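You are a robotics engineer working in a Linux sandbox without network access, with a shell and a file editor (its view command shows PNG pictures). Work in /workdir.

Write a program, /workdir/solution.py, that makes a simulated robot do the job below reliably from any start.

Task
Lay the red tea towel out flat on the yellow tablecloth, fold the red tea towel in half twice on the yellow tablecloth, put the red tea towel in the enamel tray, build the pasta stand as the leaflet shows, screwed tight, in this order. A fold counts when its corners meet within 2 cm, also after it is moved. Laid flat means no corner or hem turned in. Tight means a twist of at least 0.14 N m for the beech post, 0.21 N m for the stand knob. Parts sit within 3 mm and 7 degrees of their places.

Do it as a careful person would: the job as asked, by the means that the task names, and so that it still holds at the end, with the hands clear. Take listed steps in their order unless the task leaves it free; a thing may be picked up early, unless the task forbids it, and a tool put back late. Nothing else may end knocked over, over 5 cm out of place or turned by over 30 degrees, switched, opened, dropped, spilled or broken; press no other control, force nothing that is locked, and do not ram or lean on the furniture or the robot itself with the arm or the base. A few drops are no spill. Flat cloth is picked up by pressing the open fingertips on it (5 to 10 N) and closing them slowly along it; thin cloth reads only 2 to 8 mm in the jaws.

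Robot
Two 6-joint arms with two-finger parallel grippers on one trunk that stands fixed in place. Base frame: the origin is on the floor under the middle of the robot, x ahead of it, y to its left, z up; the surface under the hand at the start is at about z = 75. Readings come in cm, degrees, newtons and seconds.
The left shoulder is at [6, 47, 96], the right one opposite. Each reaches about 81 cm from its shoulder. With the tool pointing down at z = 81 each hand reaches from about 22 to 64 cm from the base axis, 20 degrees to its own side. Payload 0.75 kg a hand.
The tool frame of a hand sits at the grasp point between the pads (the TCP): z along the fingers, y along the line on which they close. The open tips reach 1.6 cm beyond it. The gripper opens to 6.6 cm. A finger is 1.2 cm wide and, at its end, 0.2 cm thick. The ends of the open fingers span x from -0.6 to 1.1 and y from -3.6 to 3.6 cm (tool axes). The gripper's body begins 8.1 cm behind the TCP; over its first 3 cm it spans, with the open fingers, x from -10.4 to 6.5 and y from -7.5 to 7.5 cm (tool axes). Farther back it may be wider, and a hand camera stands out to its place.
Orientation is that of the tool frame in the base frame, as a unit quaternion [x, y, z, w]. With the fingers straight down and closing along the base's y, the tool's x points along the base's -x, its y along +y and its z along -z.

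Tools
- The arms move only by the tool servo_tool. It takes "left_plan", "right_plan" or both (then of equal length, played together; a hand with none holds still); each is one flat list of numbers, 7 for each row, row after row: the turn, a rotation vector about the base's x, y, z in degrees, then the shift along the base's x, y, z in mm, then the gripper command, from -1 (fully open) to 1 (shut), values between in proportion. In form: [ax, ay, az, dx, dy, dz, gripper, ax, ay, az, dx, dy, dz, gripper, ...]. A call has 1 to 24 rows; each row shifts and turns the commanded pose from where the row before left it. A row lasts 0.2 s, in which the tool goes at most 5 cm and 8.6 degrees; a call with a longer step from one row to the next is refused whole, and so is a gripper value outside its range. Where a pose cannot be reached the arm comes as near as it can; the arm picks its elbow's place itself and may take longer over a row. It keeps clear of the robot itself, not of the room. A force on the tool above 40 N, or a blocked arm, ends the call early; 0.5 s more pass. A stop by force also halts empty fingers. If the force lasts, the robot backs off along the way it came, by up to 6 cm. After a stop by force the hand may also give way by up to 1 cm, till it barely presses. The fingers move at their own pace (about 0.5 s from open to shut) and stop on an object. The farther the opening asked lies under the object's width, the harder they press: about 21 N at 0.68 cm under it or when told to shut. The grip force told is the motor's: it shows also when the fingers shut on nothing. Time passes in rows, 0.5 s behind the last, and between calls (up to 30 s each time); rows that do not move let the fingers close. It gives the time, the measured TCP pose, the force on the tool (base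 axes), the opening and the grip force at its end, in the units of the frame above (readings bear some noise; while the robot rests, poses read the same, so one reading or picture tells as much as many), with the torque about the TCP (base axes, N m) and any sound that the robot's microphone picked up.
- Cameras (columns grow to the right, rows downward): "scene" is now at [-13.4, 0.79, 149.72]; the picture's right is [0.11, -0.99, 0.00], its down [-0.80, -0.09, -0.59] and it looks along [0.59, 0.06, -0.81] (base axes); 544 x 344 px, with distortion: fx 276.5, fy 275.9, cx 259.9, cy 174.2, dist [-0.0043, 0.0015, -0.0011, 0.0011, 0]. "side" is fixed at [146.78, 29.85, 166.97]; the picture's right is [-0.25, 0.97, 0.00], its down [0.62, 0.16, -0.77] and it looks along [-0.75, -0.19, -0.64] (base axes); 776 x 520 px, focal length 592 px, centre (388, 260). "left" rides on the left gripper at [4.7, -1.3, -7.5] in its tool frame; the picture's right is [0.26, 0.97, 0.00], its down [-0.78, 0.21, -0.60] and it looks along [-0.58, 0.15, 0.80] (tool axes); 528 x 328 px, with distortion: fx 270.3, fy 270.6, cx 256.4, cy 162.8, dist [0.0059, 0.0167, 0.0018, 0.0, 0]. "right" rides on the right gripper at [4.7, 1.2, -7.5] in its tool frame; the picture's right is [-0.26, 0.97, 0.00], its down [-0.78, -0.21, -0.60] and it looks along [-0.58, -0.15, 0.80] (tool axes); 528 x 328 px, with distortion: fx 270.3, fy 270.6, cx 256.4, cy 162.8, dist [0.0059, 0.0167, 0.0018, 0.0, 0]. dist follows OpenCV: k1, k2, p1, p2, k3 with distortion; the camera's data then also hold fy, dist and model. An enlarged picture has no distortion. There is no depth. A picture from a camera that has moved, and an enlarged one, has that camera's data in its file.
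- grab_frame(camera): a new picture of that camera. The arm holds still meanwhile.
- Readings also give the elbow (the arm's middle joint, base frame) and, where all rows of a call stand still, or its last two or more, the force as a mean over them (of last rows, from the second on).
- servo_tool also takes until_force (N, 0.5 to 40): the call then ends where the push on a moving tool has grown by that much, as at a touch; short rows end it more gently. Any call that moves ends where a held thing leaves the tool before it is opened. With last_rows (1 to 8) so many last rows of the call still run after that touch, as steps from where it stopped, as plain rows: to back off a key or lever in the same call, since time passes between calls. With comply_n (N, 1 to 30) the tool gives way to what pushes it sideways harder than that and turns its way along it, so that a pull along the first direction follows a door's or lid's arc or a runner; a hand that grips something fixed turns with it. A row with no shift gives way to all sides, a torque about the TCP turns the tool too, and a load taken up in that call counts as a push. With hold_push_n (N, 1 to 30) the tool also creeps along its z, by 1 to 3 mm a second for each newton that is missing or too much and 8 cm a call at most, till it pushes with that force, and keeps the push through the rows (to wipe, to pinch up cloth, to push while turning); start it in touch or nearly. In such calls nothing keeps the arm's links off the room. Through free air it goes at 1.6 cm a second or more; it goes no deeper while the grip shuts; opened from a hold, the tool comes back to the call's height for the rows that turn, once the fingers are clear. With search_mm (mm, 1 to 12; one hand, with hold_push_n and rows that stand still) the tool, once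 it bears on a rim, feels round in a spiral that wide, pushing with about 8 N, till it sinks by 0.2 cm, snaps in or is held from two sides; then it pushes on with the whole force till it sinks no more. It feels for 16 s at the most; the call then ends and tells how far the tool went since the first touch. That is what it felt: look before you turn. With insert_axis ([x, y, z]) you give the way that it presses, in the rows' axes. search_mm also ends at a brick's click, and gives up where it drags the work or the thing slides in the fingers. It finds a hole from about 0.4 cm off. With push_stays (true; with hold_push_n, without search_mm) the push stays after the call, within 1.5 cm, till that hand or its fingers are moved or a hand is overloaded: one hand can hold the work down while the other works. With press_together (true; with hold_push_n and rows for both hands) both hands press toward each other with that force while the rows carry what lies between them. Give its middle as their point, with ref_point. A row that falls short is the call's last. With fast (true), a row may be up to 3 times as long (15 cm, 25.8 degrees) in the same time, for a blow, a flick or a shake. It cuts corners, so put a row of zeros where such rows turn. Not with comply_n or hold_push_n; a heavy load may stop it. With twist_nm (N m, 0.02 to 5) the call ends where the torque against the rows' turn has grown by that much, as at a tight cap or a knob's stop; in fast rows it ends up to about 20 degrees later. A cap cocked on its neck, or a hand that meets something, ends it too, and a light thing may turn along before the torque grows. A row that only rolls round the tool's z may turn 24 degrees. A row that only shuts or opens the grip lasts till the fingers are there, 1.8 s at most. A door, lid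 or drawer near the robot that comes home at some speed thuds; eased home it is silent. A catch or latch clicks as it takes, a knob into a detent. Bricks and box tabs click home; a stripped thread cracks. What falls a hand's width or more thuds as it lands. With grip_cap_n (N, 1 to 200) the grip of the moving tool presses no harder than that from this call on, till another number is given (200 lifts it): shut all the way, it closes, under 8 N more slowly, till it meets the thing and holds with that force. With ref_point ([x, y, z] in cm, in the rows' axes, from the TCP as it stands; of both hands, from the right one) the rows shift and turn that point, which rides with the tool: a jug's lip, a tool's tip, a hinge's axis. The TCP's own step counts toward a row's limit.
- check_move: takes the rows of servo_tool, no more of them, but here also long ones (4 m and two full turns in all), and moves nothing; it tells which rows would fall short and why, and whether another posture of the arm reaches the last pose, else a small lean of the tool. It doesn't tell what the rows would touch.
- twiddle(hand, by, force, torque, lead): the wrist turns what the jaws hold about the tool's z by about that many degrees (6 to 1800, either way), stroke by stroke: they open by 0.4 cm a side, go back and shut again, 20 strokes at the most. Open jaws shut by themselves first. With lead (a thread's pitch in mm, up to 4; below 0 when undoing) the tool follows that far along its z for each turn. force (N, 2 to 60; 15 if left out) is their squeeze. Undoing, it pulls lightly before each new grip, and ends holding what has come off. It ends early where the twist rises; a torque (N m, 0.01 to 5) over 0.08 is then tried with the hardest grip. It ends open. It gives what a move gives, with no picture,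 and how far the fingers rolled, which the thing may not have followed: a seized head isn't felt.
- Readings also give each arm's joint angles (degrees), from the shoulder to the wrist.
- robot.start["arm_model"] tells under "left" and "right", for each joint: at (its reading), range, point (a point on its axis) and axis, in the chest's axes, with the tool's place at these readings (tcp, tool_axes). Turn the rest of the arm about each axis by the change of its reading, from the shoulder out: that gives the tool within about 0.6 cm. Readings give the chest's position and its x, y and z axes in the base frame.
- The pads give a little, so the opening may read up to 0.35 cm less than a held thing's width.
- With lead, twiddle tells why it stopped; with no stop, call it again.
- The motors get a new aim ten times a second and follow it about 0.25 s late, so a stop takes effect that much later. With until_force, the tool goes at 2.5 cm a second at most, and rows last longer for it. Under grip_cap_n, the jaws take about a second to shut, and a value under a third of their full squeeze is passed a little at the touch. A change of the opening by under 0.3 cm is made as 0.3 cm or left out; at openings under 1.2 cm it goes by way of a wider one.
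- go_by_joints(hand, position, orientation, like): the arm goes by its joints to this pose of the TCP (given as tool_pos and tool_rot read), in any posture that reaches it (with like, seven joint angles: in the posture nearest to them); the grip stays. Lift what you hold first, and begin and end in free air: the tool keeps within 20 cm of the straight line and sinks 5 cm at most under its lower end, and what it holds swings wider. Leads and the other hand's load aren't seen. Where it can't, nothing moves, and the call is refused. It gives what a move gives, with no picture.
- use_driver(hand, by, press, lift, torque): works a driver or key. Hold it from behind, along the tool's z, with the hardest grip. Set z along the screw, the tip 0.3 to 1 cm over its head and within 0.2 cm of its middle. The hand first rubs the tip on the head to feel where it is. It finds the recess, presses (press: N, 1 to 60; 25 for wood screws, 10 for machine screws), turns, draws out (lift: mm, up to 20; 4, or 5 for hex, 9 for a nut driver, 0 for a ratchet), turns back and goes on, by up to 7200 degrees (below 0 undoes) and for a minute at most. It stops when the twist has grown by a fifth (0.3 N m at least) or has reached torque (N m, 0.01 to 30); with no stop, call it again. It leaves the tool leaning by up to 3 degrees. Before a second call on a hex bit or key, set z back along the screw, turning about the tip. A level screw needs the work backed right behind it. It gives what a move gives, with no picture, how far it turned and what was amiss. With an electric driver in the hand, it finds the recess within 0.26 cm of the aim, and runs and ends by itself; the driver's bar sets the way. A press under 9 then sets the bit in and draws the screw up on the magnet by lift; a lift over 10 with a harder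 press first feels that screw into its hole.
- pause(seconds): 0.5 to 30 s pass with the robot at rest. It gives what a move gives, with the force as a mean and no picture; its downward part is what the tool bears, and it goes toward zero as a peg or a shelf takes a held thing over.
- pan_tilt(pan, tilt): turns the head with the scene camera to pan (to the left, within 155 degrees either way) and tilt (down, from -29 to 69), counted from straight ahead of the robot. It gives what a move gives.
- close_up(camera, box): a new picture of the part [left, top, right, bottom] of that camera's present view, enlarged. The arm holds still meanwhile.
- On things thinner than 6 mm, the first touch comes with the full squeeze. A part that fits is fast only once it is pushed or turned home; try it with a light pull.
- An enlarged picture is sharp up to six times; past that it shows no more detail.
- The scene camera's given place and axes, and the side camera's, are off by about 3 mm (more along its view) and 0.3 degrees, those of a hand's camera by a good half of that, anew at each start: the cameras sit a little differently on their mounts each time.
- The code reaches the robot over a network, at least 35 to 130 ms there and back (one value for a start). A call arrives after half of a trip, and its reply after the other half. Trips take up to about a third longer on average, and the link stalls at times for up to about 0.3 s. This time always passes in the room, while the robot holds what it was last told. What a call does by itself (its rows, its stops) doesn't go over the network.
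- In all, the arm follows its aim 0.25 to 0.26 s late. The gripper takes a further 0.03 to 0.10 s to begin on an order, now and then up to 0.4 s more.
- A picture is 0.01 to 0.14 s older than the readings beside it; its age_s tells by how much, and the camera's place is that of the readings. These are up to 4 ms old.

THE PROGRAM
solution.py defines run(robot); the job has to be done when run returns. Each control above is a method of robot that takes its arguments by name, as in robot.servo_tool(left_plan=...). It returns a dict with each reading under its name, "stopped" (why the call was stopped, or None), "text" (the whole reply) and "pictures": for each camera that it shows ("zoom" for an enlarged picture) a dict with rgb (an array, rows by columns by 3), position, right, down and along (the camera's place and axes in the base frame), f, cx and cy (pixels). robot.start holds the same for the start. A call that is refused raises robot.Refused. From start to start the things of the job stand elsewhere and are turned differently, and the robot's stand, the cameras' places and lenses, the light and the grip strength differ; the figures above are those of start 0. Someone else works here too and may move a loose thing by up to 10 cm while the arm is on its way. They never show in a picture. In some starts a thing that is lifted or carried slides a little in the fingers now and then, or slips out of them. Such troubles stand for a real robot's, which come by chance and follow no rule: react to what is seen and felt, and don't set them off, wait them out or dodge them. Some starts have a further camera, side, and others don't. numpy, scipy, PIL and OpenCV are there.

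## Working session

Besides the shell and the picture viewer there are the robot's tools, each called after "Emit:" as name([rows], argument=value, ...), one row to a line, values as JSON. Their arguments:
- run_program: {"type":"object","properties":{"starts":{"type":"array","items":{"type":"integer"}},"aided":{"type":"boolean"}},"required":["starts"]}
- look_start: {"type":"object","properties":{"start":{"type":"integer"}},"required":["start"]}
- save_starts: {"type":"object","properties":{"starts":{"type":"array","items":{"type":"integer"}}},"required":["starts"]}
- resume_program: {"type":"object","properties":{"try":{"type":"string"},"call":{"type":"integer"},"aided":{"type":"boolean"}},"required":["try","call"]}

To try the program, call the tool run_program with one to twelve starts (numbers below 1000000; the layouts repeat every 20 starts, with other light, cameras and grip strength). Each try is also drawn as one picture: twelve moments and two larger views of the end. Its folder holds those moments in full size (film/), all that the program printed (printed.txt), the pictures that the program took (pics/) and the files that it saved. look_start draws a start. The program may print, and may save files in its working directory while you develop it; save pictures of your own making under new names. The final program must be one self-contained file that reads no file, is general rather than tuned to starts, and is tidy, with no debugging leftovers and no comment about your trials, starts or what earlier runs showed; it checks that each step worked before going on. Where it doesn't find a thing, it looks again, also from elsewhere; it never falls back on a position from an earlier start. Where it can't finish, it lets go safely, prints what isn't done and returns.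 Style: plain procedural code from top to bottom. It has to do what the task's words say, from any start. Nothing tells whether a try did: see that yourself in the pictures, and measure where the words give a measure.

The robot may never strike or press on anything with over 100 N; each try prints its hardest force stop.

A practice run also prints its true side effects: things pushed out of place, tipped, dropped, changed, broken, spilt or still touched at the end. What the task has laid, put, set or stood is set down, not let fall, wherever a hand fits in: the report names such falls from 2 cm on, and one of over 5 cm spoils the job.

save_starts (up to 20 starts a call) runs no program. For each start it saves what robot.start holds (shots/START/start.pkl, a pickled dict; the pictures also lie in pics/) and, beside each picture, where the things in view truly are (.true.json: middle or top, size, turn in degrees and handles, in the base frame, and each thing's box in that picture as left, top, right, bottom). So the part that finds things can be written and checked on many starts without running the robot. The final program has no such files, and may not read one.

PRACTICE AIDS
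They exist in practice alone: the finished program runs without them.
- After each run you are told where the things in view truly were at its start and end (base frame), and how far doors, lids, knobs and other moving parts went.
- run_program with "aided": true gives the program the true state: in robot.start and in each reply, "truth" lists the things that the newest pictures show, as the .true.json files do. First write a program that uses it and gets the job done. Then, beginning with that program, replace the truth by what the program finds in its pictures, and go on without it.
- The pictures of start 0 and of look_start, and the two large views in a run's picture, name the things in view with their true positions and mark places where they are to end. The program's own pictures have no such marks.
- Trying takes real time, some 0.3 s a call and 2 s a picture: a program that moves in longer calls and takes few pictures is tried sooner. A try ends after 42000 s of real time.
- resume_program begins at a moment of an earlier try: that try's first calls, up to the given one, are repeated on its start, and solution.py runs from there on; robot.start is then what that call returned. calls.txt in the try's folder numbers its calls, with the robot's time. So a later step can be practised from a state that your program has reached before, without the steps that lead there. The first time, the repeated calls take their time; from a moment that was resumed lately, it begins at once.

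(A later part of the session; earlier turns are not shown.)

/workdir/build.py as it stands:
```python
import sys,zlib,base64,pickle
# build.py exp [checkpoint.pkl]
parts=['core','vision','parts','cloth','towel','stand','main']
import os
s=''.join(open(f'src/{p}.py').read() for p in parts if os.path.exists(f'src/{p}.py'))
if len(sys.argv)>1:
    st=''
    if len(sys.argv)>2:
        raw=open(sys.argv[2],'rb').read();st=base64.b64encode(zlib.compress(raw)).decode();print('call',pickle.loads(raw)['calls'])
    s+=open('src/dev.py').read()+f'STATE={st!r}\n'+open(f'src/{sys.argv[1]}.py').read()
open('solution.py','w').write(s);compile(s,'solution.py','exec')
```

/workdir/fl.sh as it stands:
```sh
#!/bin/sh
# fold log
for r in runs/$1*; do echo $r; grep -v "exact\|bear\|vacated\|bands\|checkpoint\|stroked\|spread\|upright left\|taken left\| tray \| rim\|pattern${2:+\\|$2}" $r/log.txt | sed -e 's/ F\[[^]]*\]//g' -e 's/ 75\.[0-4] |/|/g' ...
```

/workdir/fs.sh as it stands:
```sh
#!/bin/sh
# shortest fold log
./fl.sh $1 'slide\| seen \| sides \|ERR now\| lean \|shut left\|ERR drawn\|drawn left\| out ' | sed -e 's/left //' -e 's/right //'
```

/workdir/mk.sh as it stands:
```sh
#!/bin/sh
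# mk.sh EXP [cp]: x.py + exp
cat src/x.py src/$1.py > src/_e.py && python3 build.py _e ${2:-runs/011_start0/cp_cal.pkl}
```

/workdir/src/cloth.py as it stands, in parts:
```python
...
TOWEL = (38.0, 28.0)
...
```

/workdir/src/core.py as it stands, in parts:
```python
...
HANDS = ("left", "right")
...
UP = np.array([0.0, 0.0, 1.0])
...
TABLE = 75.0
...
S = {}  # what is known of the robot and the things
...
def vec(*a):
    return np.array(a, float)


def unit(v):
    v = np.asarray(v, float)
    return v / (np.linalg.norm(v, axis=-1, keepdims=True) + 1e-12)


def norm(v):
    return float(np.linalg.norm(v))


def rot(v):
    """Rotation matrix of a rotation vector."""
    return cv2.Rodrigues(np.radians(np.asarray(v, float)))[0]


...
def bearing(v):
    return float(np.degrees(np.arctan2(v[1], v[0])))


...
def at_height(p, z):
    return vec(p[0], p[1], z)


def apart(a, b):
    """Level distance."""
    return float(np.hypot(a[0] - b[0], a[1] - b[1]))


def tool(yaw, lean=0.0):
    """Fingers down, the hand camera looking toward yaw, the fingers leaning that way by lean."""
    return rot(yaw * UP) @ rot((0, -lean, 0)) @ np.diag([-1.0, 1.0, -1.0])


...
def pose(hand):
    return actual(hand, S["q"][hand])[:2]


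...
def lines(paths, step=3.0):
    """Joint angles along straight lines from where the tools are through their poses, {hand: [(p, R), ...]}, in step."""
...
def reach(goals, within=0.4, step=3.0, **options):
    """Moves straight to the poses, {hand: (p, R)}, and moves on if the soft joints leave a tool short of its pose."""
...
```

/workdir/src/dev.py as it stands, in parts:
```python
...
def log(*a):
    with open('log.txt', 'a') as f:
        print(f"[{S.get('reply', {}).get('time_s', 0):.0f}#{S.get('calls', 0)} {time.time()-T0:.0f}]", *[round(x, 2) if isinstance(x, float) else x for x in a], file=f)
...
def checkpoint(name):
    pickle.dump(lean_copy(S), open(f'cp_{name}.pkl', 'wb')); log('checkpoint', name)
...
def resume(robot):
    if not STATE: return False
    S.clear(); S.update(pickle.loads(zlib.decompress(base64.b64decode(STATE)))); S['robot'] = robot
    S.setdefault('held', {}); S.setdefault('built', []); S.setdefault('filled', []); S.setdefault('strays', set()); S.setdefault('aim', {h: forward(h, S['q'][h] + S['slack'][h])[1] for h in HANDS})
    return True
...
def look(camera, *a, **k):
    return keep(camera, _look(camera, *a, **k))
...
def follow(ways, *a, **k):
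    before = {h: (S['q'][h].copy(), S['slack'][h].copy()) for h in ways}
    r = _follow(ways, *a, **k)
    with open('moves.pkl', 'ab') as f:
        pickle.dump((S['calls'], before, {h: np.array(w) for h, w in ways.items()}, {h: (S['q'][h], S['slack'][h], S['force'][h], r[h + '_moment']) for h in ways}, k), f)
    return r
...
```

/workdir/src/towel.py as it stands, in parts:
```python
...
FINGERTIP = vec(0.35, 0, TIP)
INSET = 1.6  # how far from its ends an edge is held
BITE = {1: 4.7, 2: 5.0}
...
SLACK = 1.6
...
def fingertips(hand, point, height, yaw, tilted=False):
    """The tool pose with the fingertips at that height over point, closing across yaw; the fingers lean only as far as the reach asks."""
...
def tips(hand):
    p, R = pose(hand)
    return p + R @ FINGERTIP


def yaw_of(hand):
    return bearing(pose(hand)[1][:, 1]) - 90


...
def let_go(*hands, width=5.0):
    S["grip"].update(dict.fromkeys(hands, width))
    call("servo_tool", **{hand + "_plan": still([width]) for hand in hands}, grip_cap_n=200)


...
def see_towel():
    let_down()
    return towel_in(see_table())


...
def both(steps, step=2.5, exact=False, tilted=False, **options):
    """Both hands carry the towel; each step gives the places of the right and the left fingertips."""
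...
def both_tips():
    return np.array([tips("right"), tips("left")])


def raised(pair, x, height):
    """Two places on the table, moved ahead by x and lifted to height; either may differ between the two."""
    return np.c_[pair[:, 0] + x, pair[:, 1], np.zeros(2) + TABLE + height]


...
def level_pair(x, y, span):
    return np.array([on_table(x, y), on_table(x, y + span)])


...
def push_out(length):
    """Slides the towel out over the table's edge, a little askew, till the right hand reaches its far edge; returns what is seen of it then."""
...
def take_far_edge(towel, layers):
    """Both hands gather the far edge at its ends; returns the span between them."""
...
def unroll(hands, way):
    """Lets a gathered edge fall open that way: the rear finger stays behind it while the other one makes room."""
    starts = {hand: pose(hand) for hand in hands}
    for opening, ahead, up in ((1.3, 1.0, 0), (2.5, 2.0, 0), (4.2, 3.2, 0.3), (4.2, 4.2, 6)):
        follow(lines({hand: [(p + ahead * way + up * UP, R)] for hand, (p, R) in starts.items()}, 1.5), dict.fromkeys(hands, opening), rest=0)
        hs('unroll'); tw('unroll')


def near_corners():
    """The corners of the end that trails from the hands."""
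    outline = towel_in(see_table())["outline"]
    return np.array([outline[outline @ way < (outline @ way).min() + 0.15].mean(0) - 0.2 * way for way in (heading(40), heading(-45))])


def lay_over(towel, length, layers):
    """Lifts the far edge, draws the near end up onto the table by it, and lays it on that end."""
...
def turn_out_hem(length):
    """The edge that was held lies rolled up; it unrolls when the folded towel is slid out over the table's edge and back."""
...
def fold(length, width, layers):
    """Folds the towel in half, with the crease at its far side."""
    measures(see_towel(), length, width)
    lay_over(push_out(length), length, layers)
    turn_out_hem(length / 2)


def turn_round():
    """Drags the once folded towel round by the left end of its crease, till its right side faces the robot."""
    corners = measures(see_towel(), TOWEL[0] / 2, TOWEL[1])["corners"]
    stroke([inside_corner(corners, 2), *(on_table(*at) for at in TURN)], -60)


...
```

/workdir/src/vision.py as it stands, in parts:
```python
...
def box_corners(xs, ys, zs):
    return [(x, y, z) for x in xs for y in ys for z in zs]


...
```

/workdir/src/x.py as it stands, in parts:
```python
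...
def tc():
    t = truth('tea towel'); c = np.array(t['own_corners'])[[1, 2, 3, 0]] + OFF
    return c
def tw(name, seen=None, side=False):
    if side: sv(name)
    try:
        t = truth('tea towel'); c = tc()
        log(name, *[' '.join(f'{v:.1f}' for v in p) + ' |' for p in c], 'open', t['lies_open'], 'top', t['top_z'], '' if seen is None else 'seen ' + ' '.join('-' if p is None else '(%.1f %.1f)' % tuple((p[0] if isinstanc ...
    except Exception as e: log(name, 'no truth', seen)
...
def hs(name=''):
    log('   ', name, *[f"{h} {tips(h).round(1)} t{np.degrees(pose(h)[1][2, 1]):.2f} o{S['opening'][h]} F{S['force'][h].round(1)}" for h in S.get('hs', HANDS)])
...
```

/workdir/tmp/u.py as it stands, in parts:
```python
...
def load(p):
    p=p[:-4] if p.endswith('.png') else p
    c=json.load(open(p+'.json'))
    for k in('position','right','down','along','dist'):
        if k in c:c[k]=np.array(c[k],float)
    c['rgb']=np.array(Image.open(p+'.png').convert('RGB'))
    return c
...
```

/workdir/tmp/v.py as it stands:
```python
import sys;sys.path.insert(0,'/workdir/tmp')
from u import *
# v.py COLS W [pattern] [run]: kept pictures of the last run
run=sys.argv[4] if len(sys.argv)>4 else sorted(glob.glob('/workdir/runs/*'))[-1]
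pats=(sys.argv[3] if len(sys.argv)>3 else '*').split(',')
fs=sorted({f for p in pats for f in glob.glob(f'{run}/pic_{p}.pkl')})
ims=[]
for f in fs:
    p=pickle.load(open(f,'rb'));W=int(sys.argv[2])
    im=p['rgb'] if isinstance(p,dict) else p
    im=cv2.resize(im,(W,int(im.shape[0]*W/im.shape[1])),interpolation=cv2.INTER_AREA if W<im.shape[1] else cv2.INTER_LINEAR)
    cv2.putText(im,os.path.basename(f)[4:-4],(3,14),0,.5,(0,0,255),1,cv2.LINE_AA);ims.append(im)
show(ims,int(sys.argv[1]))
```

View /workdir/tmp/m.png

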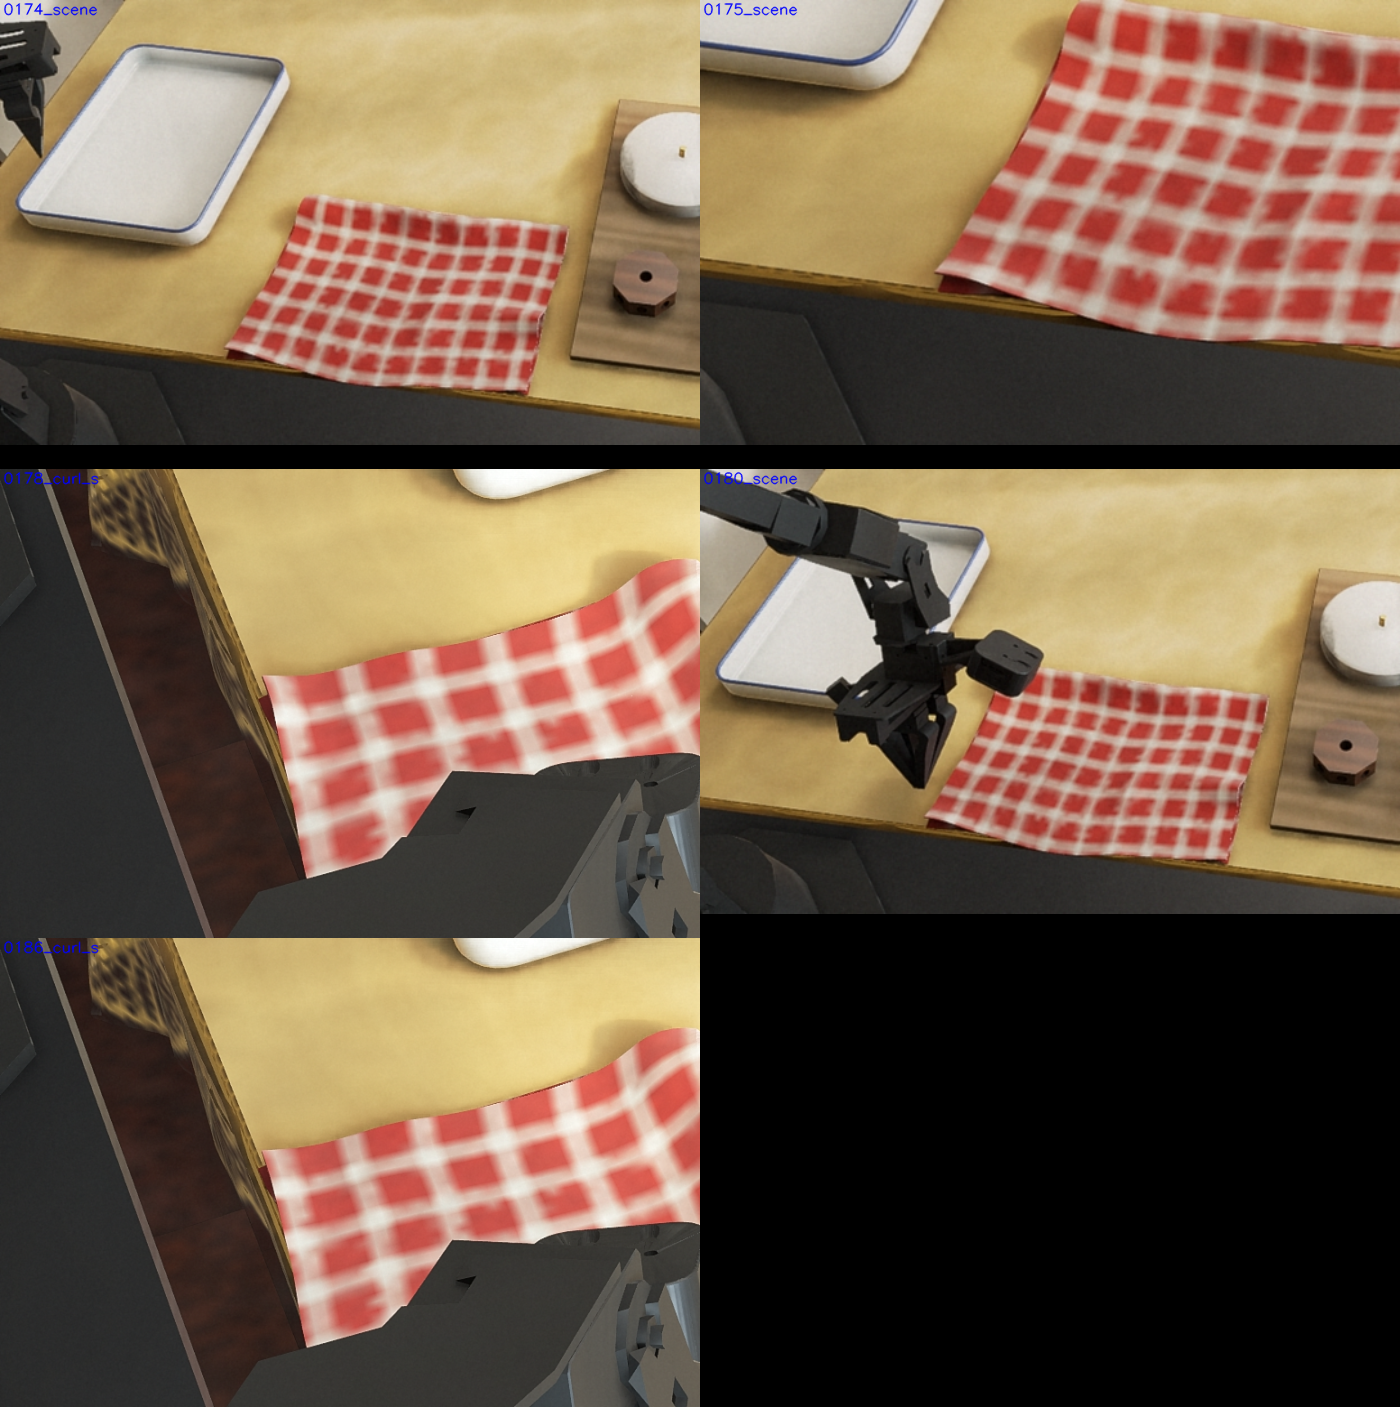

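```bash
cd /workdir
python3 - <<'E'
import sys; sys.path.append('tmp'); from ed import F
with F('towel') as f:
    f.rep('''32 - 3.5 * np.hypot(max(point[0] - S["edge"], 0), max(height - 2, 0))''','''32 - 4.5 * np.hypot(max(point[0] - 20.5, 0), max(height - 2, 0))''')
    f.fn('unroll','''def unroll(hands, way, height):
    """Lets a gathered edge fall open that way: the rear finger stays behind it while the other one makes room."""
    starts = {hand: (tips(hand), yaw_of(hand)) for hand in hands}
    for opening, ahead, up in ((1.3, 1.0, 0), (2.5, 1.9, 0), (4.2, 3.0, 0), (4.2, 4.0, 6)):
        follow(lines({hand: [fingertips(hand, point + ahead * way, height + up, yaw, True)] for hand, (point, yaw) in starts.items()}, 1.5), dict.fromkeys(hands, opening), rest=0)
        hs('unroll'); tw('unroll')
''')
    f.rep('''(4.8 - 0.5 * layers, 1.2))], 1.2, True)''','''(4.6 - 0.4 * layers, 0.95))], 1.2, True, True)''')
    f.rep('unroll(HANDS, -u)','unroll(HANDS, -u, 0.95)')
    f.rep('''    turn_out_hem(length / 2)\n''','')
E
cat > src/e34.py <<'E'
LIMIT = 1200
def run(robot):
    resume(robot); S["board"] += np.random.uniform(-0.05, 0.05)
    try:
        fold(*TOWEL, 1); c = see_towel()['corners']; errs('F1'); checkpoint('fold1')
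        turn_round(); c = see_towel()['corners']; errs('TURNED'); checkpoint('turned')
        fold(28, 19, 2); c = see_towel()['corners']; errs('F2'); checkpoint('fold2')
    except Failed as e: log('FAILED', e)
E
cat >> src/x.py <<'E'
def errs(name):
    t = tc(); d = {(a, b): t[a] - t[b] for a, b in ((0, 1), (3, 2), (0, 3), (1, 2), (0, 2), (1, 3))}
    d = {k: v for k, v in d.items() if norm(v) < 12}
    if d: log('   ERR', name, *[f"{a}{b}:{norm(v):.1f}({v[0]:.1f},{v[1]:.1f},{v[2]:.1f})" for (a, b), v in d.items()])
E
./mk.sh e34 runs/076_start3/cp_flat.pkl
```

```text
call 127
```

Emit:
resume_program(try="076_start3", call=127, aided=true)

```text
start 3: the program ran to its end; ended at 289 s after 40 calls; force stops 0; side effects: towel tray was pushed out of place; picture: runs/107_start3/film.png
truly, at the start (base frame, cm): red tea towel middle [46.3, 26.5, 75.9], its own corners [[29.9, 33.9, 75.1], [28.1, 20.8, 75.1], [63.4, 20.1, 75.1], [61.7, 34.9, 75.1]], 51% lying open; yellow tablecloth top [58.6, 16.1, 75.0], turned -90.0 degrees; towel tray top [41.3, 52.3, 75.4], turned -93.0 degrees; marble foot middle [50.1, 3.1, 77.6], turned -90.0 degrees; walnut hub middle [34.6, 5.1, 77.0], turned -90.0 degrees; brass washer middle [49.1, -12.9, 76.9], turned -90.0 degrees; drying rod middle [36.1, -2.4, 77.1], turned -90.0 degrees; drying rod middle [36.1, -6.2, 77.1], turned -90.0 degrees; drying rod middle [36.1, -10.0, 77.1], turned -90.0 degrees; drying rod middle [36.1, -13.8, 77.1], turned -90.0 degrees; drying rod middle [36.1, -17.6, 77.1], turned -90.0 degrees; drying rod middle [36.1, -21.4, 77.1], turned -90.0 degrees; drying rod middle [36.1, -25.2, 77.1], turned -90.0 degrees; drying rod middle [36.1, -29.0, 77.1], turned -90.0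 degrees; beech post middle [55.6, -17.8, 77.7], turned 0.0 degrees; stand knob middle [49.1, -20.9, 77.4], turned -90.0 degrees
truly, at the end (base frame, cm): red tea towel middle [32.1, 30.1, 75.3], its own corners [[25.6, 44.9, 75.1], [22.2, 17.4, 75.4], [27.0, 19.2, 75.4], [30.3, 43.9, 77.1]], 48% lying open; yellow tablecloth top [58.6, 16.1, 75.0], turned -90.0 degrees; towel tray top [46.1, 59.1, 75.4], turned -91.0 degrees; marble foot middle [50.1, 3.1, 77.6], turned -90.0 degrees; walnut hub middle [34.6, 5.1, 77.0], turned -90.0 degrees; brass washer middle [49.1, -12.9, 76.9], turned -90.0 degrees; drying rod middle [36.1, -2.4, 77.1], turned -90.0 degrees; drying rod middle [36.1, -6.2, 77.1], turned -90.0 degrees; drying rod middle [36.1, -10.0, 77.1], turned -90.0 degrees; drying rod middle [36.1, -13.8, 77.1], turned -90.0 degrees; drying rod middle [36.1, -17.6, 77.1], turned -90.0 degrees; drying rod middle [36.1, -21.4, 77.1], turned -90.0 degrees; drying rod middle [36.1, -25.2, 77.1], turned -90.0 degrees; drying rod middle [36.1, -29.0, 77.1], turned -90.0 degrees; beech post middle [55.6, -17.8, 77.7], turned 0.0 degrees; stand knob middle [49.1, -20.9, 77.4], turned -90.0 degrees
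```

```bash
cd /workdir && ./fs.sh 107
```

```text
runs/107_start3
#147 planned [40.11 13.82 41.69 36.11]
#152 pressed [39.6 36.2 74.9] o6.12 [38.7 14.2 75.3] o6.03
#153 pinched [37.5 36.4 74.9] o0.33 [37.2 14.4 75.3] o0.39
#153 pinched 22.1 15.4 57.5|38.2 13.2| 39.4 39.2 76.5|22.5 42.9 59.7| 
#157 drawn 22.6 17.2| 52.7 13.7 85.2|53.8 39.9 87.1|26.0 45.1| 
#157 near [21.91 17.07 25.3 44.46] span 22.33
#160 low [29.1 40.8 76. ] o0.3 [26.3 18.2 76. ] o0.27
#160 low 23.0 17.1| 27.2 17.1 75.9|31.2 43.4 77.6|26.1 45.1| 
#161 unroll [28.4 41. 76.2] o1.29 [25.5 18. 75.5] o1.29
#161 unroll 22.7 17.4| 27.4 19.1| 31.0 43.5 77.4|26.1 45.1| 
#162 unroll [27.1 41. 75.8] o2.49 [24.4 18.4 75.7] o2.49
#162 unroll 22.7 17.4| 27.7 19.4| 29.2 43.8 77.9|26.0 45.1| 
#163 unroll [26.1 41.3 76. ] o4.2 [23.6 18.8 76.1] o4.17
#163 unroll 22.6 17.6| 27.4 19.6| 29.6 44.1 77.5|26.0 45.1| 
#164 unroll [25.4 41.4 82.2] o4.2 [22.2 18.8 81.3] o4.17
#164 unroll 22.6 17.6| 27.4 19.4| 30.7 44.1 77.1|26.0 45.1| 
#166 ERR F1 01:5.1(-4.8,-1.8,0.0) 32:5.2(-4.7,1.0,-2.0)
#167 FAILED the towel does not lie evenly
```

```bash
cd /workdir && ls runs/107_start3 | grep pic_ | tr '\n' ' '; ls runs/107_start3/pics | tail -5; ls runs/107_start3/film; cat tmp/nl.py; python3 tmp/nl.py 3 0.07 19,58,9,48 107:0157_scene 107:0166_scene 103:0158_scene
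```

```text
pic_0128_scene.pkl pic_0129_scene.pkl pic_0131_scene.pkl pic_0138_scene.pkl pic_0140_scene.pkl pic_0147_scene.pkl pic_0149_scene.pkl pic_0157_scene.pkl pic_0166_scene.pkl pic_0167_scene.pkl 189_zoom.png
199_zoom.json
199_zoom.png
200_zoom.json
200_zoom.png
00_224s.png
01_224s.png
02_236s.png
03_236s.png
04_250s.png
05_250s.png
06_265s.png
07_265s.png
08_280s.png
09_280s.png
10_289s.png
11_289s.png
# top views with a 5 cm grid: nl.py COLS CELL x0,x1,y0,y1 run:name ...
import sys,pickle,glob,numpy as np,cv2
import os; os.path.exists("/workdir/tmp/m.png") and os.remove("/workdir/tmp/m.png")
ns={};exec(open('/workdir/src/core.py').read()+open('/workdir/src/vision.py').read()+open('/workdir/src/parts.py').read(),ns)
ims=[];cols=int(sys.argv[1]);cell=float(sys.argv[2]);x0,x1,y0,y1=eval(sys.argv[3])
for a in sys.argv[4:]:
    r,n=a.split(':');f=sorted(glob.glob(f'/workdir/runs/{r}*/pic_*{n}.pkl'))[0];p=pickle.load(open(f,'rb'))
    rgb=ns['top_view'](p,75.2,cell,((x0,x1),(y0,y1)))[0]
    im=np.ascontiguousarray(rgb[::-1,::-1,::-1]).astype(np.uint8);cv2.putText(im,a,(30,14),0,.5,(255,0,0))
    for x in range((x0//5+1)*5,x1,5):
        cv2.putText(im,str(x),(0,int((x1-x)/cell)+4),0,.35,(0,0,0))
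        for y in range((y0//5+1)*5,y1,5): cv2.circle(im,(int((y1-y)/cell),int((x1-x)/cell)),1,(255,0,0),-1)
    for y in range((y0//5+1)*5,y1,5): cv2.putText(im,str(y),(int((y1-y)/cell)-6,im.shape[0]-3),0,.35,(0,200,0))
    ims.append(im)
while len(ims)%cols: ims.append(ims[0]*0)
cv2.imwrite('/workdir/tmp/m.png',np.vstack([np.hstack(ims[i:i+cols]) for i in range(0,len(ims),cols)]))
```

View /workdir/tmp/m.png

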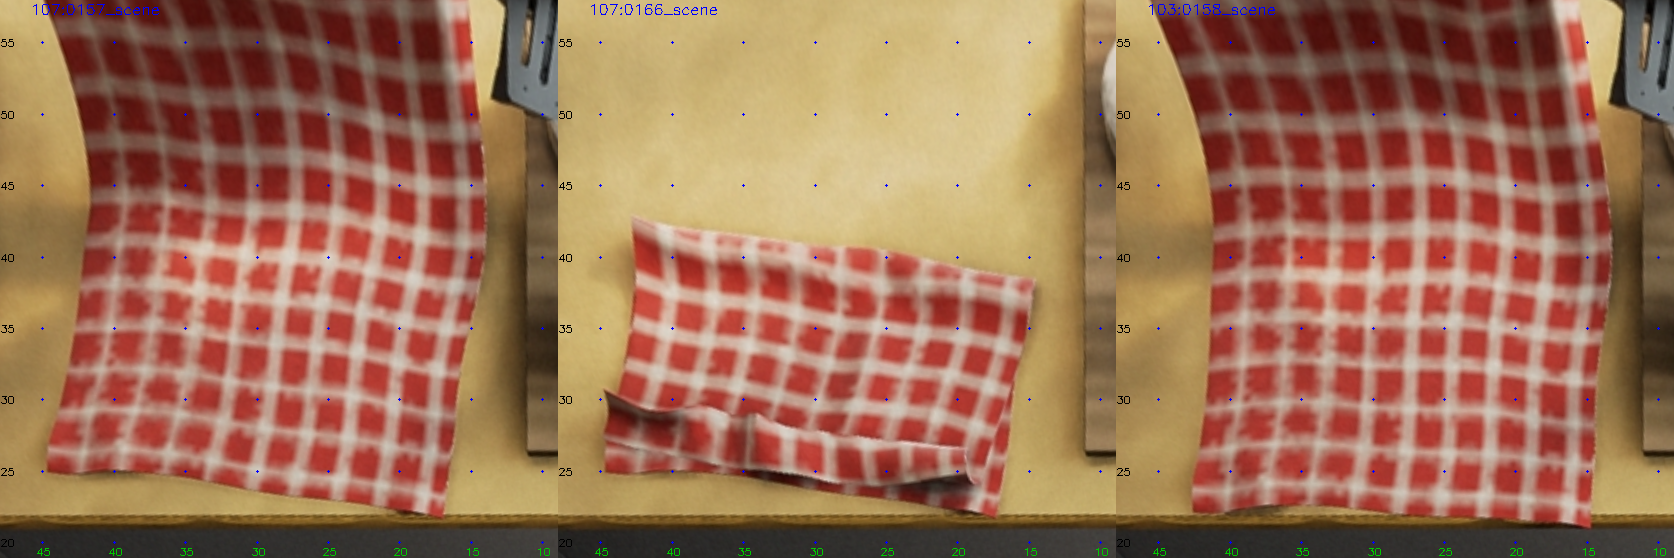

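```bash
cd /workdir
python3 - <<'E'
import sys; sys.path.append('tmp'); from ed import F
with F('towel') as f:
    f.rep('((1.3, 1.0, 0), (2.5, 1.9, 0), (4.2, 3.0, 0), (4.2, 4.0, 6))','((1.3, 1.0, 0), (2.5, 1.9, 0), (3.8, 2.8, 0.3), (3.8, 5.0, 1.2), (3.8, 5.0, 6))')
    f.rep('''def take_far_edge(towel, layers):
    """Both hands gather the far edge at its ends; returns the span between them."""''','''def take_far_edge(towel, length, layers):
    """Both hands gather the far edge at its ends and draw the near end up onto the table by it; returns the span between them."""''')
    f.rep('''    return min(apart(*pair), (tips("left") - tips("right")) @ v + 0.3)
''','''    span = min(apart(*pair), (tips("left") - tips("right")) @ v + 0.3)
    both([raised(both_tips(), 0.5, 1.5), raised(both_tips(), 2, 5), raised(level_pair(0, INSET + 1.6, span), length - 8, 10.5)], 1.2, True)
    S['span'] = span; checkpoint('drawn%d' % layers)
    return span
''')
    f.fn('lay_over','''def lay_over(span, length, layers):
    """Lays the edge that the hands hold on the end that trails from them."""
    near = near_corners()
    hs('drawn'); tw('drawn'); errs('drawn'); log('near', near[:, :2].ravel(), 'span', span)
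    v = unit(near[1] - near[0])
    pair = near[1] - np.outer(2 * INSET + vec(span - 0.45, 0.35), v)
    u, top = unit(at_height(both_tips().mean(0), TABLE) - pair.mean(0)), length / 2 - BITE[layers] - SLACK
    arc = [(length / 2 - back * top, up * top) for back, up, _ in map(heading, (95, 75, 50, 25))]
    both([raised(pair + along * u, 0, height) for along, height in (*arc, (4.6 - 0.4 * layers, 0.95))], 1.2, True, True)
    hs('low'); tw('low')
    unroll(HANDS, np.cross(UP, v), 0.95)
''')
    f.rep('lay_over(push_out(length), length, layers)','lay_over(take_far_edge(push_out(length), length, layers), length, layers)')
E
cat > src/e42.py <<'E'
def run(robot):
    resume(robot)
    global tw
    tw0 = tw
    def tw(name, *a):
        tw0(name, *a)
        if name in ('low', 'unroll'): look('scene', box_corners((20, 36), (12, 48), (TABLE, TABLE + 3)))
    lay_over(22.33, 38, 1); see_towel(); errs('F1')
E
./mk.sh e42 runs/107_start3/cp_drawn1.pkl
```

```text
call 157
```

Emit:
resume_program(try="107_start3", call=157, aided=true)

```text
start 3: the program ran to its end; ended at 291 s after 17 calls; force stops 0; side effects: towel tray was pushed out of place; picture: runs/108_start3/film.png
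truly, at the start (base frame, cm): red tea towel middle [46.3, 26.5, 75.9], its own corners [[29.9, 33.9, 75.1], [28.1, 20.8, 75.1], [63.4, 20.1, 75.1], [61.7, 34.9, 75.1]], 51% lying open; yellow tablecloth top [58.6, 16.1, 75.0], turned -90.0 degrees; towel tray top [41.3, 52.3, 75.4], turned -93.0 degrees; marble foot middle [50.1, 3.1, 77.6], turned -90.0 degrees; walnut hub middle [34.6, 5.1, 77.0], turned -90.0 degrees; brass washer middle [49.1, -12.9, 76.9], turned -90.0 degrees; drying rod middle [36.1, -2.4, 77.1], turned -90.0 degrees; drying rod middle [36.1, -6.2, 77.1], turned -90.0 degrees; drying rod middle [36.1, -10.0, 77.1], turned -90.0 degrees; drying rod middle [36.1, -13.8, 77.1], turned -90.0 degrees; drying rod middle [36.1, -17.6, 77.1], turned -90.0 degrees; drying rod middle [36.1, -21.4, 77.1], turned -90.0 degrees; drying rod middle [36.1, -25.2, 77.1], turned -90.0 degrees; drying rod middle [36.1, -29.0, 77.1], turned -90.0 degrees; beech post middle [55.6, -17.8, 77.7], turned 0.0 degrees; stand knob middle [49.1, -20.9, 77.4], turned -90.0 degrees
truly, at the end (base frame, cm): red tea towel middle [31.3, 29.8, 75.2], its own corners [[25.9, 45.2, 75.1], [21.3, 17.6, 75.1], [19.1, 18.8, 74.2], [24.8, 44.8, 76.3]], 55% lying open; yellow tablecloth top [58.6, 16.1, 75.0], turned -90.0 degrees; towel tray top [46.1, 59.1, 75.4], turned -91.0 degrees; marble foot middle [50.1, 3.1, 77.6], turned -90.0 degrees; walnut hub middle [34.6, 5.1, 77.0], turned -90.0 degrees; brass washer middle [49.1, -12.9, 76.9], turned -90.0 degrees; drying rod middle [36.1, -2.4, 77.1], turned -90.0 degrees; drying rod middle [36.1, -6.2, 77.1], turned -90.0 degrees; drying rod middle [36.1, -10.0, 77.1], turned -90.0 degrees; drying rod middle [36.1,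 -13.8, 77.1], turned -90.0 degrees; drying rod middle [36.1, -17.6, 77.1], turned -90.0 degrees; drying rod middle [36.1, -21.4, 77.1], turned -90.0 degrees; drying rod middle [36.1, -25.2, 77.1], turned -90.0 degrees; drying rod middle [36.1, -29.0, 77.1], turned -90.0 degrees; beech post middle [55.6, -17.8, 77.7], turned 0.0 degrees; stand knob middle [49.1, -20.9, 77.4], turned -90.0 degrees
```

```bash
cd /workdir && ./fs.sh 108; python3 tmp/v.py 3 560 '*scene'
```

```text
runs/108_start3
#158 drawn 22.6 17.2| 52.7 13.7 85.2|53.8 39.9 87.1|26.0 45.1| 
#158 near [22. 17.17 25.21 44.39] span 22.33
#161 low [28.9 40.2 75.9] o0.3 [26.4 18.8 75.7] o0.27
#161 low 22.4 17.9| 27.2 17.6 75.5|31.0 42.9 77.5|26.4 45.2| 
#163 unroll [28.2 40.3 76.2] o1.29 [25.5 18.8 75.9] o1.29
#163 unroll 22.4 17.9| 26.7 17.6 75.6|30.6 42.8 77.9|26.2 45.4| 
#165 unroll [26.9 40.5 75.8] o2.49 [24.5 19.1 76. ] o2.49
#165 unroll 22.4 17.9| 26.6 17.9 76.5|29.2 43.5 77.4|26.2 45.4| 
#167 unroll [26.3 40.6 76.4] o3.81 [23.7 19.1 76.1] o3.78
#167 unroll 21.7 17.9| 26.5 17.9 76.8|29.4 43.5 77.8|26.2 45.4| 
#169 unroll [23.7 40.8 77. ] o3.81 [21.2 19.4 77.4] o3.78
#169 unroll 21.6 17.9| 19.3 19.1| 26.4 44.0 77.7|26.3 45.5| 
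#171 unroll [24.2 40.8 82.1] o3.81 [21.4 19.5 81.3] o3.78
#171 unroll 21.7 17.9| 19.5 19.1 74.2|25.2 45.0 76.3|26.3 45.5| 
#174 ERR F1 01:2.7(2.2,-1.2,0.9) 32:1.7(1.1,0.4,-1.2)
```

View /workdir/tmp/m.png

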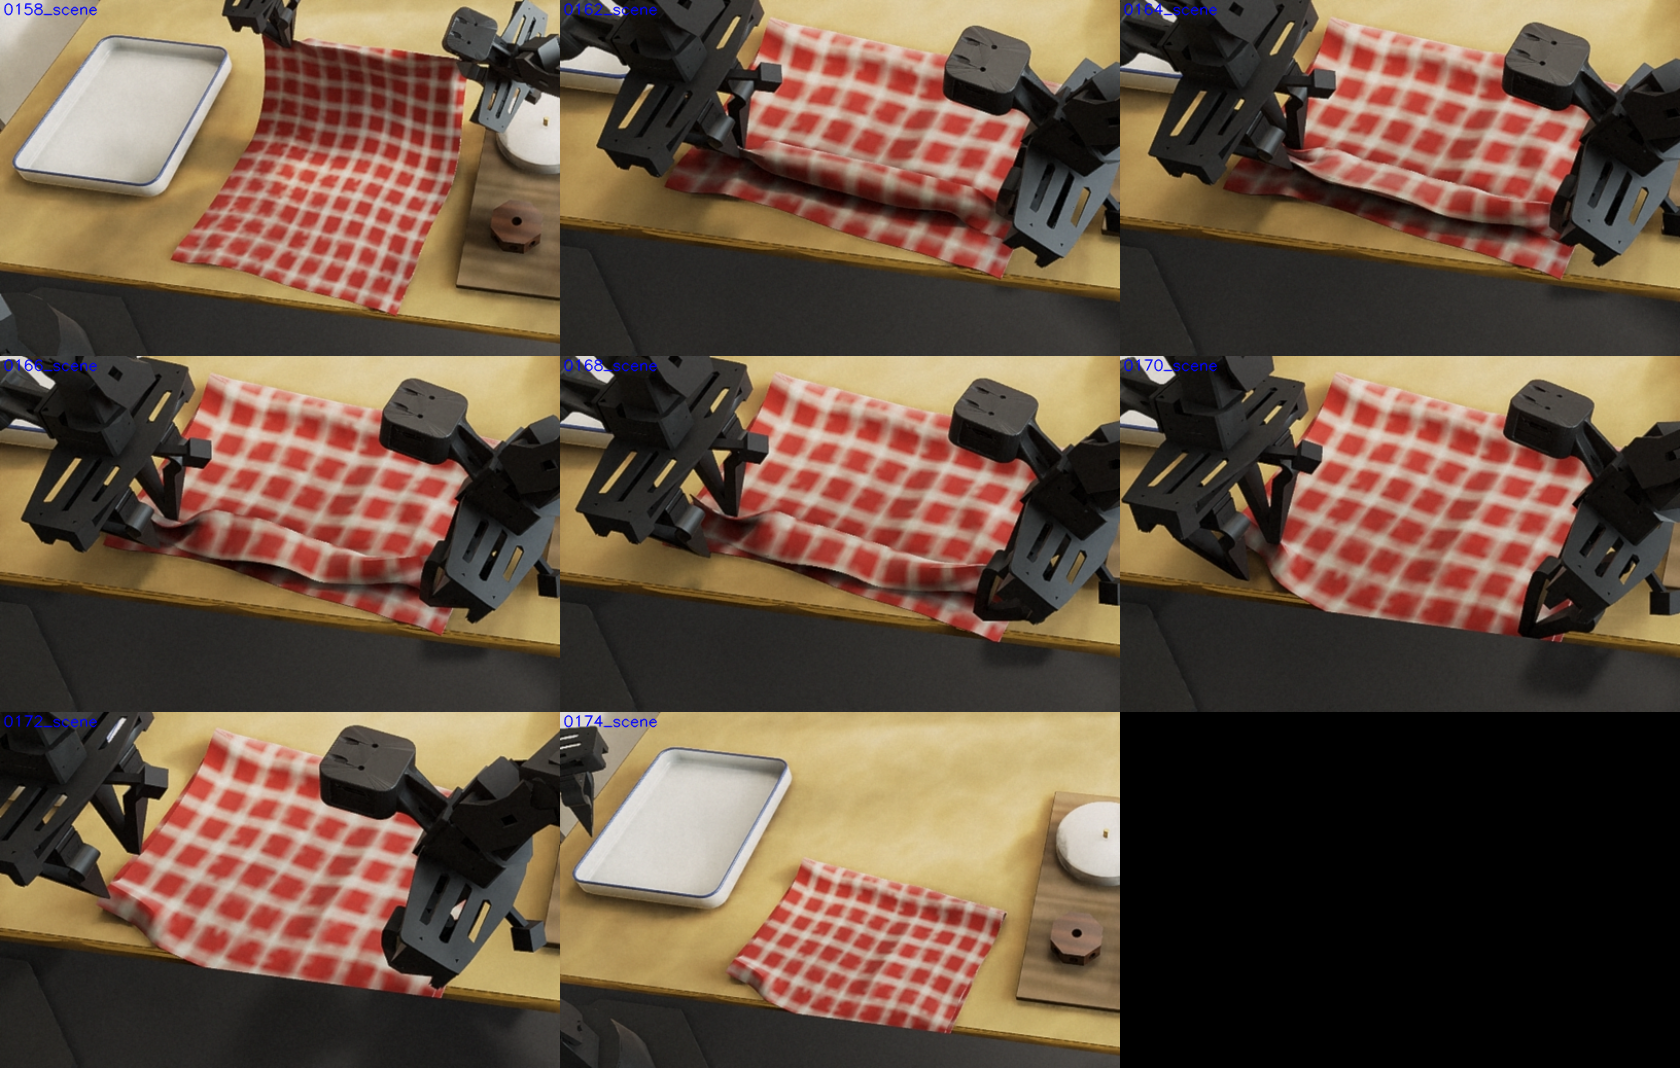

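```bash
cd /workdir
cat > src/e43.py <<'E'
H, LEAN, RAD = 6, 25, 14.3
def run(robot):
    resume(robot); span, length, layers = 22.33, 38, 1
    near = near_corners(); v = unit(near[1] - near[0])
    pair = near[1] - np.outer(2 * INSET + vec(span - 0.3, 0.1), v)
    u, top = unit(at_height(both_tips().mean(0), TABLE) - pair.mean(0)), length / 2 - BITE[layers] - SLACK
    arc = [(length / 2 - back * top, up * top) for back, up, _ in map(heading, (95, 75, 50))]
    both([raised(pair + along * u, 0, height) for along, height in arc], 1.2, rest=0)
    end = raised(pair + (19 - np.sqrt(RAD ** 2 - H ** 2)) * u, 0, H); yaw = bearing(v)
    goals = {}
    for k, hand in enumerate(('right', 'left')):
        R = rot(-LEAN * v) @ tool(yaw, 26 * (k == 0)); goals[hand] = end[k] - R @ FINGERTIP, R
    reach(goals, 0.4, 1.2); hs('low'); tw('low'); look('scene', box_corners((20, 42), (12, 48), (TABLE, TABLE + 6)))
    let_go(*HANDS, width=5.5); tw('open'); look('scene', box_corners((20, 42), (12, 48), (TABLE, TABLE + 6)))
    see_towel(); errs('F1')
E
./mk.sh e43 runs/107_start3/cp_drawn1.pkl
```

```text
call 157
```

Emit:
resume_program(try="107_start3", call=157, aided=true)

```text
start 3: the program ran to its end; ended at 287 s after 9 calls; force stops 0; side effects: towel tray was pushed out of place; picture: runs/109_start3/film.png
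truly, at the start (base frame, cm): red tea towel middle [46.3, 26.5, 75.9], its own corners [[29.9, 33.9, 75.1], [28.1, 20.8, 75.1], [63.4, 20.1, 75.1], [61.7, 34.9, 75.1]], 51% lying open; yellow tablecloth top [58.6, 16.1, 75.0], turned -90.0 degrees; towel tray top [41.3, 52.3, 75.4], turned -93.0 degrees; marble foot middle [50.1, 3.1, 77.6], turned -90.0 degrees; walnut hub middle [34.6, 5.1, 77.0], turned -90.0 degrees; brass washer middle [49.1, -12.9, 76.9], turned -90.0 degrees; drying rod middle [36.1, -2.4, 77.1], turned -90.0 degrees; drying rod middle [36.1, -6.2, 77.1], turned -90.0 degrees; drying rod middle [36.1, -10.0, 77.1], turned -90.0 degrees; drying rod middle [36.1, -13.8, 77.1], turned -90.0 degrees; drying rod middle [36.1, -17.6, 77.1], turned -90.0 degrees; drying rod middle [36.1, -21.4, 77.1], turned -90.0 degrees; drying rod middle [36.1, -25.2, 77.1], turned -90.0 degrees; drying rod middle [36.1, -29.0, 77.1], turned -90.0 degrees; beech post middle [55.6, -17.8, 77.7], turned 0.0 degrees; stand knob middle [49.1, -20.9, 77.4], turned -90.0 degrees
truly, at the end (base frame, cm): red tea towel middle [32.8, 30.2, 75.3], its own corners [[25.4, 44.9, 75.1], [22.7, 16.9, 75.2], [31.5, 18.4, 75.4], [32.8, 45.0, 75.3]], 49% lying open; yellow tablecloth top [58.6, 16.1, 75.0], turned -90.0 degrees; towel tray top [46.1, 59.1, 75.4], turned -91.0 degrees; marble foot middle [50.1, 3.1, 77.6], turned -90.0 degrees; walnut hub middle [34.6, 5.1, 77.0], turned -90.0 degrees; brass washer middle [49.1, -12.9, 76.9], turned -90.0 degrees; drying rod middle [36.1, -2.4, 77.1], turned -90.0 degrees; drying rod middle [36.1, -6.2, 77.1], turned -90.0 degrees; drying rod middle [36.1, -10.0, 77.1], turned -90.0 degrees; drying rod middle [36.1,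 -13.8, 77.1], turned -90.0 degrees; drying rod middle [36.1, -17.6, 77.1], turned -90.0 degrees; drying rod middle [36.1, -21.4, 77.1], turned -90.0 degrees; drying rod middle [36.1, -25.2, 77.1], turned -90.0 degrees; drying rod middle [36.1, -29.0, 77.1], turned -90.0 degrees; beech post middle [55.6, -17.8, 77.7], turned 0.0 degrees; stand knob middle [49.1, -20.9, 77.4], turned -90.0 degrees
```

```bash
cd /workdir && ./fs.sh 109; sed -i '1s/.*/H, LEAN, RAD = 3, 0, 14.5/' src/e43.py; ./mk.sh e43 runs/107_start3/cp_drawn1.pkl
```

```text
runs/109_start3
#161 low [30.8 40.5 81.3] o0.3 [28.1 18.5 81.1] o0.27
#161 low 23.1 17.1| 29.1 17.4 81.2|32.0 43.1 83.1|25.9 45.1| 
#163 open 23.1 17.1| 31.9 18.6| 33.2 45.2| 25.8 45.1| 
#166 ERR F1 01:8.9(-8.8,-1.5,-0.2) 32:7.4(-7.4,-0.1,-0.2)
call 157
```

Emit:
resume_program(try="107_start3", call=157, aided=true)

```text
start 3: the program crashed; ended at 278 s after 2 calls; force stops 0; side effects: towel tray was pushed out of place; pasta towel is still touched; picture: runs/110_start3/film.png
truly, at the start (base frame, cm): red tea towel middle [46.3, 26.5, 75.9], its own corners [[29.9, 33.9, 75.1], [28.1, 20.8, 75.1], [63.4, 20.1, 75.1], [61.7, 34.9, 75.1]], 51% lying open; yellow tablecloth top [58.6, 16.1, 75.0], turned -90.0 degrees; towel tray top [41.3, 52.3, 75.4], turned -93.0 degrees; marble foot middle [50.1, 3.1, 77.6], turned -90.0 degrees; walnut hub middle [34.6, 5.1, 77.0], turned -90.0 degrees; brass washer middle [49.1, -12.9, 76.9], turned -90.0 degrees; drying rod middle [36.1, -2.4, 77.1], turned -90.0 degrees; drying rod middle [36.1, -6.2, 77.1], turned -90.0 degrees; drying rod middle [36.1, -10.0, 77.1], turned -90.0 degrees; drying rod middle [36.1, -13.8, 77.1], turned -90.0 degrees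; drying rod middle [36.1, -17.6, 77.1], turned -90.0 degrees; drying rod middle [36.1, -21.4, 77.1], turned -90.0 degrees; drying rod middle [36.1, -25.2, 77.1], turned -90.0 degrees; drying rod middle [36.1, -29.0, 77.1], turned -90.0 degrees; beech post middle [55.6, -17.8, 77.7], turned 0.0 degrees; stand knob middle [49.1, -20.9, 77.4], turned -90.0 degrees
truly, at the end (base frame, cm): red tea towel middle [34.9, 29.5, 78.1], its own corners [[25.5, 44.9, 75.1], [22.7, 16.9, 75.2], [33.1, 15.8, 83.4], [37.6, 41.8, 87.2]], 52% lying open; yellow tablecloth top [58.6, 16.1, 75.0], turned -90.0 degrees; towel tray top [46.1, 59.1, 75.4], turned -91.0 degrees; marble foot middle [50.1, 3.1, 77.6], turned -90.0 degrees; walnut hub middle [34.6, 5.1, 77.0], turned -90.0 degrees; brass washer middle [49.1, -12.9, 76.9], turned -90.0 degrees; drying rod middle [36.1, -2.4, 77.1], turned -90.0 degrees; drying rod middle [36.1, -6.2, 77.1], turned -90.0 degrees; drying rod middle [36.1, -10.0, 77.1], turned -90.0 degrees; drying rod middle [36.1, -13.8, 77.1], turned -90.0 degrees; drying rod middle [36.1, -17.6, 77.1], turned -90.0 degrees; drying rod middle [36.1, -21.4, 77.1], turned -90.0 degrees; drying rod middle [36.1, -25.2, 77.1], turned -90.0 degrees; drying rod middle [36.1, -29.0, 77.1], turned -90.0 degrees; beech post middle [55.6, -17.8, 77.7], turned 0.0 degrees; stand knob middle [49.1, -20.9, 77.4], turned -90.0 degrees
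Traceback (most recent call last):
  File "solution.py", line 2486, in run
    reach(goals, 0.4, 1.2); hs('low'); tw('low'); look('scene', box_corners((20, 42), (12, 48), (TABLE, TABLE + 6)))
    ~~~~~^^^^^^^^^^^^^^^^^
  File "solution.py", line 388, in reach
    reply = follow(lines({hand: [goal] for hand, goal in goals.items()}, step), **options)
                   ~~~~~^^^^^^^^^^^^^^^^^^^^^^^^^^^^^^^^^^^^^^^^^^^^^^^^^^^^^^
  File "solution.py", line 282, in lines
    raise Failed(f"the {hand} arm does not reach {np.round(p + by).tolist()}")
<run_path>.Failed: the right arm does not reach [27.0, 18.0, 80.0]
```

```bash
cd /workdir && ./fs.sh 110; cat > tmp/vv.py <<'E'
# vv.py COLS W run:pattern ... : raw pictures of several runs
import sys,pickle,glob,numpy as np,cv2,os
os.path.exists("/workdir/tmp/m.png") and os.remove("/workdir/tmp/m.png")
cols,W=int(sys.argv[1]),int(sys.argv[2]);ims=[]
for a in sys.argv[3:]:
    r,n,*sl=a.split(':',2);fs=sorted(glob.glob(f'/workdir/runs/{r}*/pic_*{n}.pkl'))
    for f in eval(f"fs[{sl[0]}]") if sl else fs:
        p=pickle.load(open(f,'rb'));p=p['rgb'] if isinstance(p,dict) else p
        im=cv2.resize(np.ascontiguousarray(p[...,::-1]).astype(np.uint8),(W,int(W*.64)),interpolation=cv2.INTER_AREA);cv2.putText(im,r+' '+os.path.basename(f)[4:-4],(4,14),0,.5,(255,0,0));ims.append(im)
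while len(ims)%cols: ims.append(ims[0]*0)
cv2.imwrite('/workdir/tmp/m.png',np.vstack([np.hstack(ims[i:i+cols]) for i in range(0,len(ims),cols)]))
E
python3 tmp/vv.py 3 480 109:scene:1: 110:scene:1:
```

```text
runs/110_start3
  File "solution.py", line 282, in lines
    raise Failed(f"the {hand} arm does not reach {np.round(p + by).tolist()}")
<run_path>.Failed: the arm does not reach [27.0, 18.0, 80.0]
```

View /workdir/tmp/m.png

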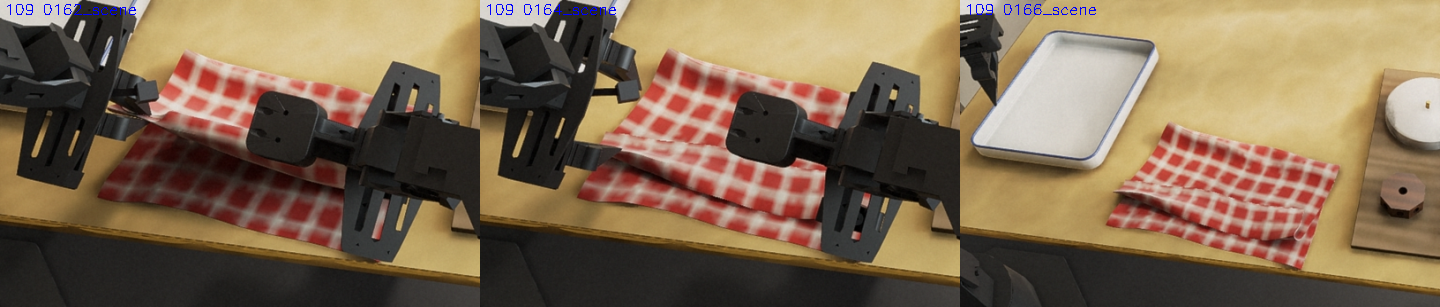

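```bash
cd /workdir
python3 - <<'E'
import sys; sys.path.append('tmp'); from ed import F
with F('towel') as f:
    f.rep('''np.clip(32 - 4.5 * np.hypot(max(point[0] - 20.5, 0), max(height - 2, 0)), 0, 32)''','''np.clip(6.5 * (25.3 - point[0]), -28, 32)''')
    f.rep('''32 if hand == "right" and height < 1 else int(least)''','''32 if hand == "right" and height < 1 and not tilted else int(least)''')
    f.fn('unroll','''def unroll(hands, way):
    """Lets a gathered edge that leans that way fall open."""
    starts = {hand: pose(hand) for hand in hands}
    for opening, ahead, up in ((1.5, 0.5, 0.3), (4.2, 1.5, 6)):
        follow(lines({hand: [(p + ahead * way + up * UP, R)] for hand, (p, R) in starts.items()}, 1.5), dict.fromkeys(hands, opening), rest=0)
        hs('unroll'); tw('unroll')
''')
    f.rep('''vec(span - 0.45, 0.35)''','''vec(span + 0.1, -0.1)''')
    f.rep('''    both([raised(pair + along * u, 0, height) for along, height in (*arc, (4.6 - 0.4 * layers, 0.95))], 1.2, True, True)
    hs('low'); tw('low')
    unroll(HANDS, np.cross(UP, v), 0.95)
''','''    both([raised(pair + along * u, 0, height) for along, height in arc[:3]], 1.2, rest=0)
    both([raised(pair + along * u, 0, height) for along, height in (arc[3], (4.6 - 0.4 * layers, 1.2))], 1.2, False, True)
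    hs('low'); tw('low')
    both([raised(pair + (4.6 - 0.4 * layers) * u + np.outer((0.5, -0.5), v), 0, 1.0)], 1.2, False, True)
    hs('low'); tw('low')
    unroll(HANDS, np.cross(UP, v))
''')
E
./mk.sh e42 runs/107_start3/cp_drawn1.pkl
```

```text
call 157
```

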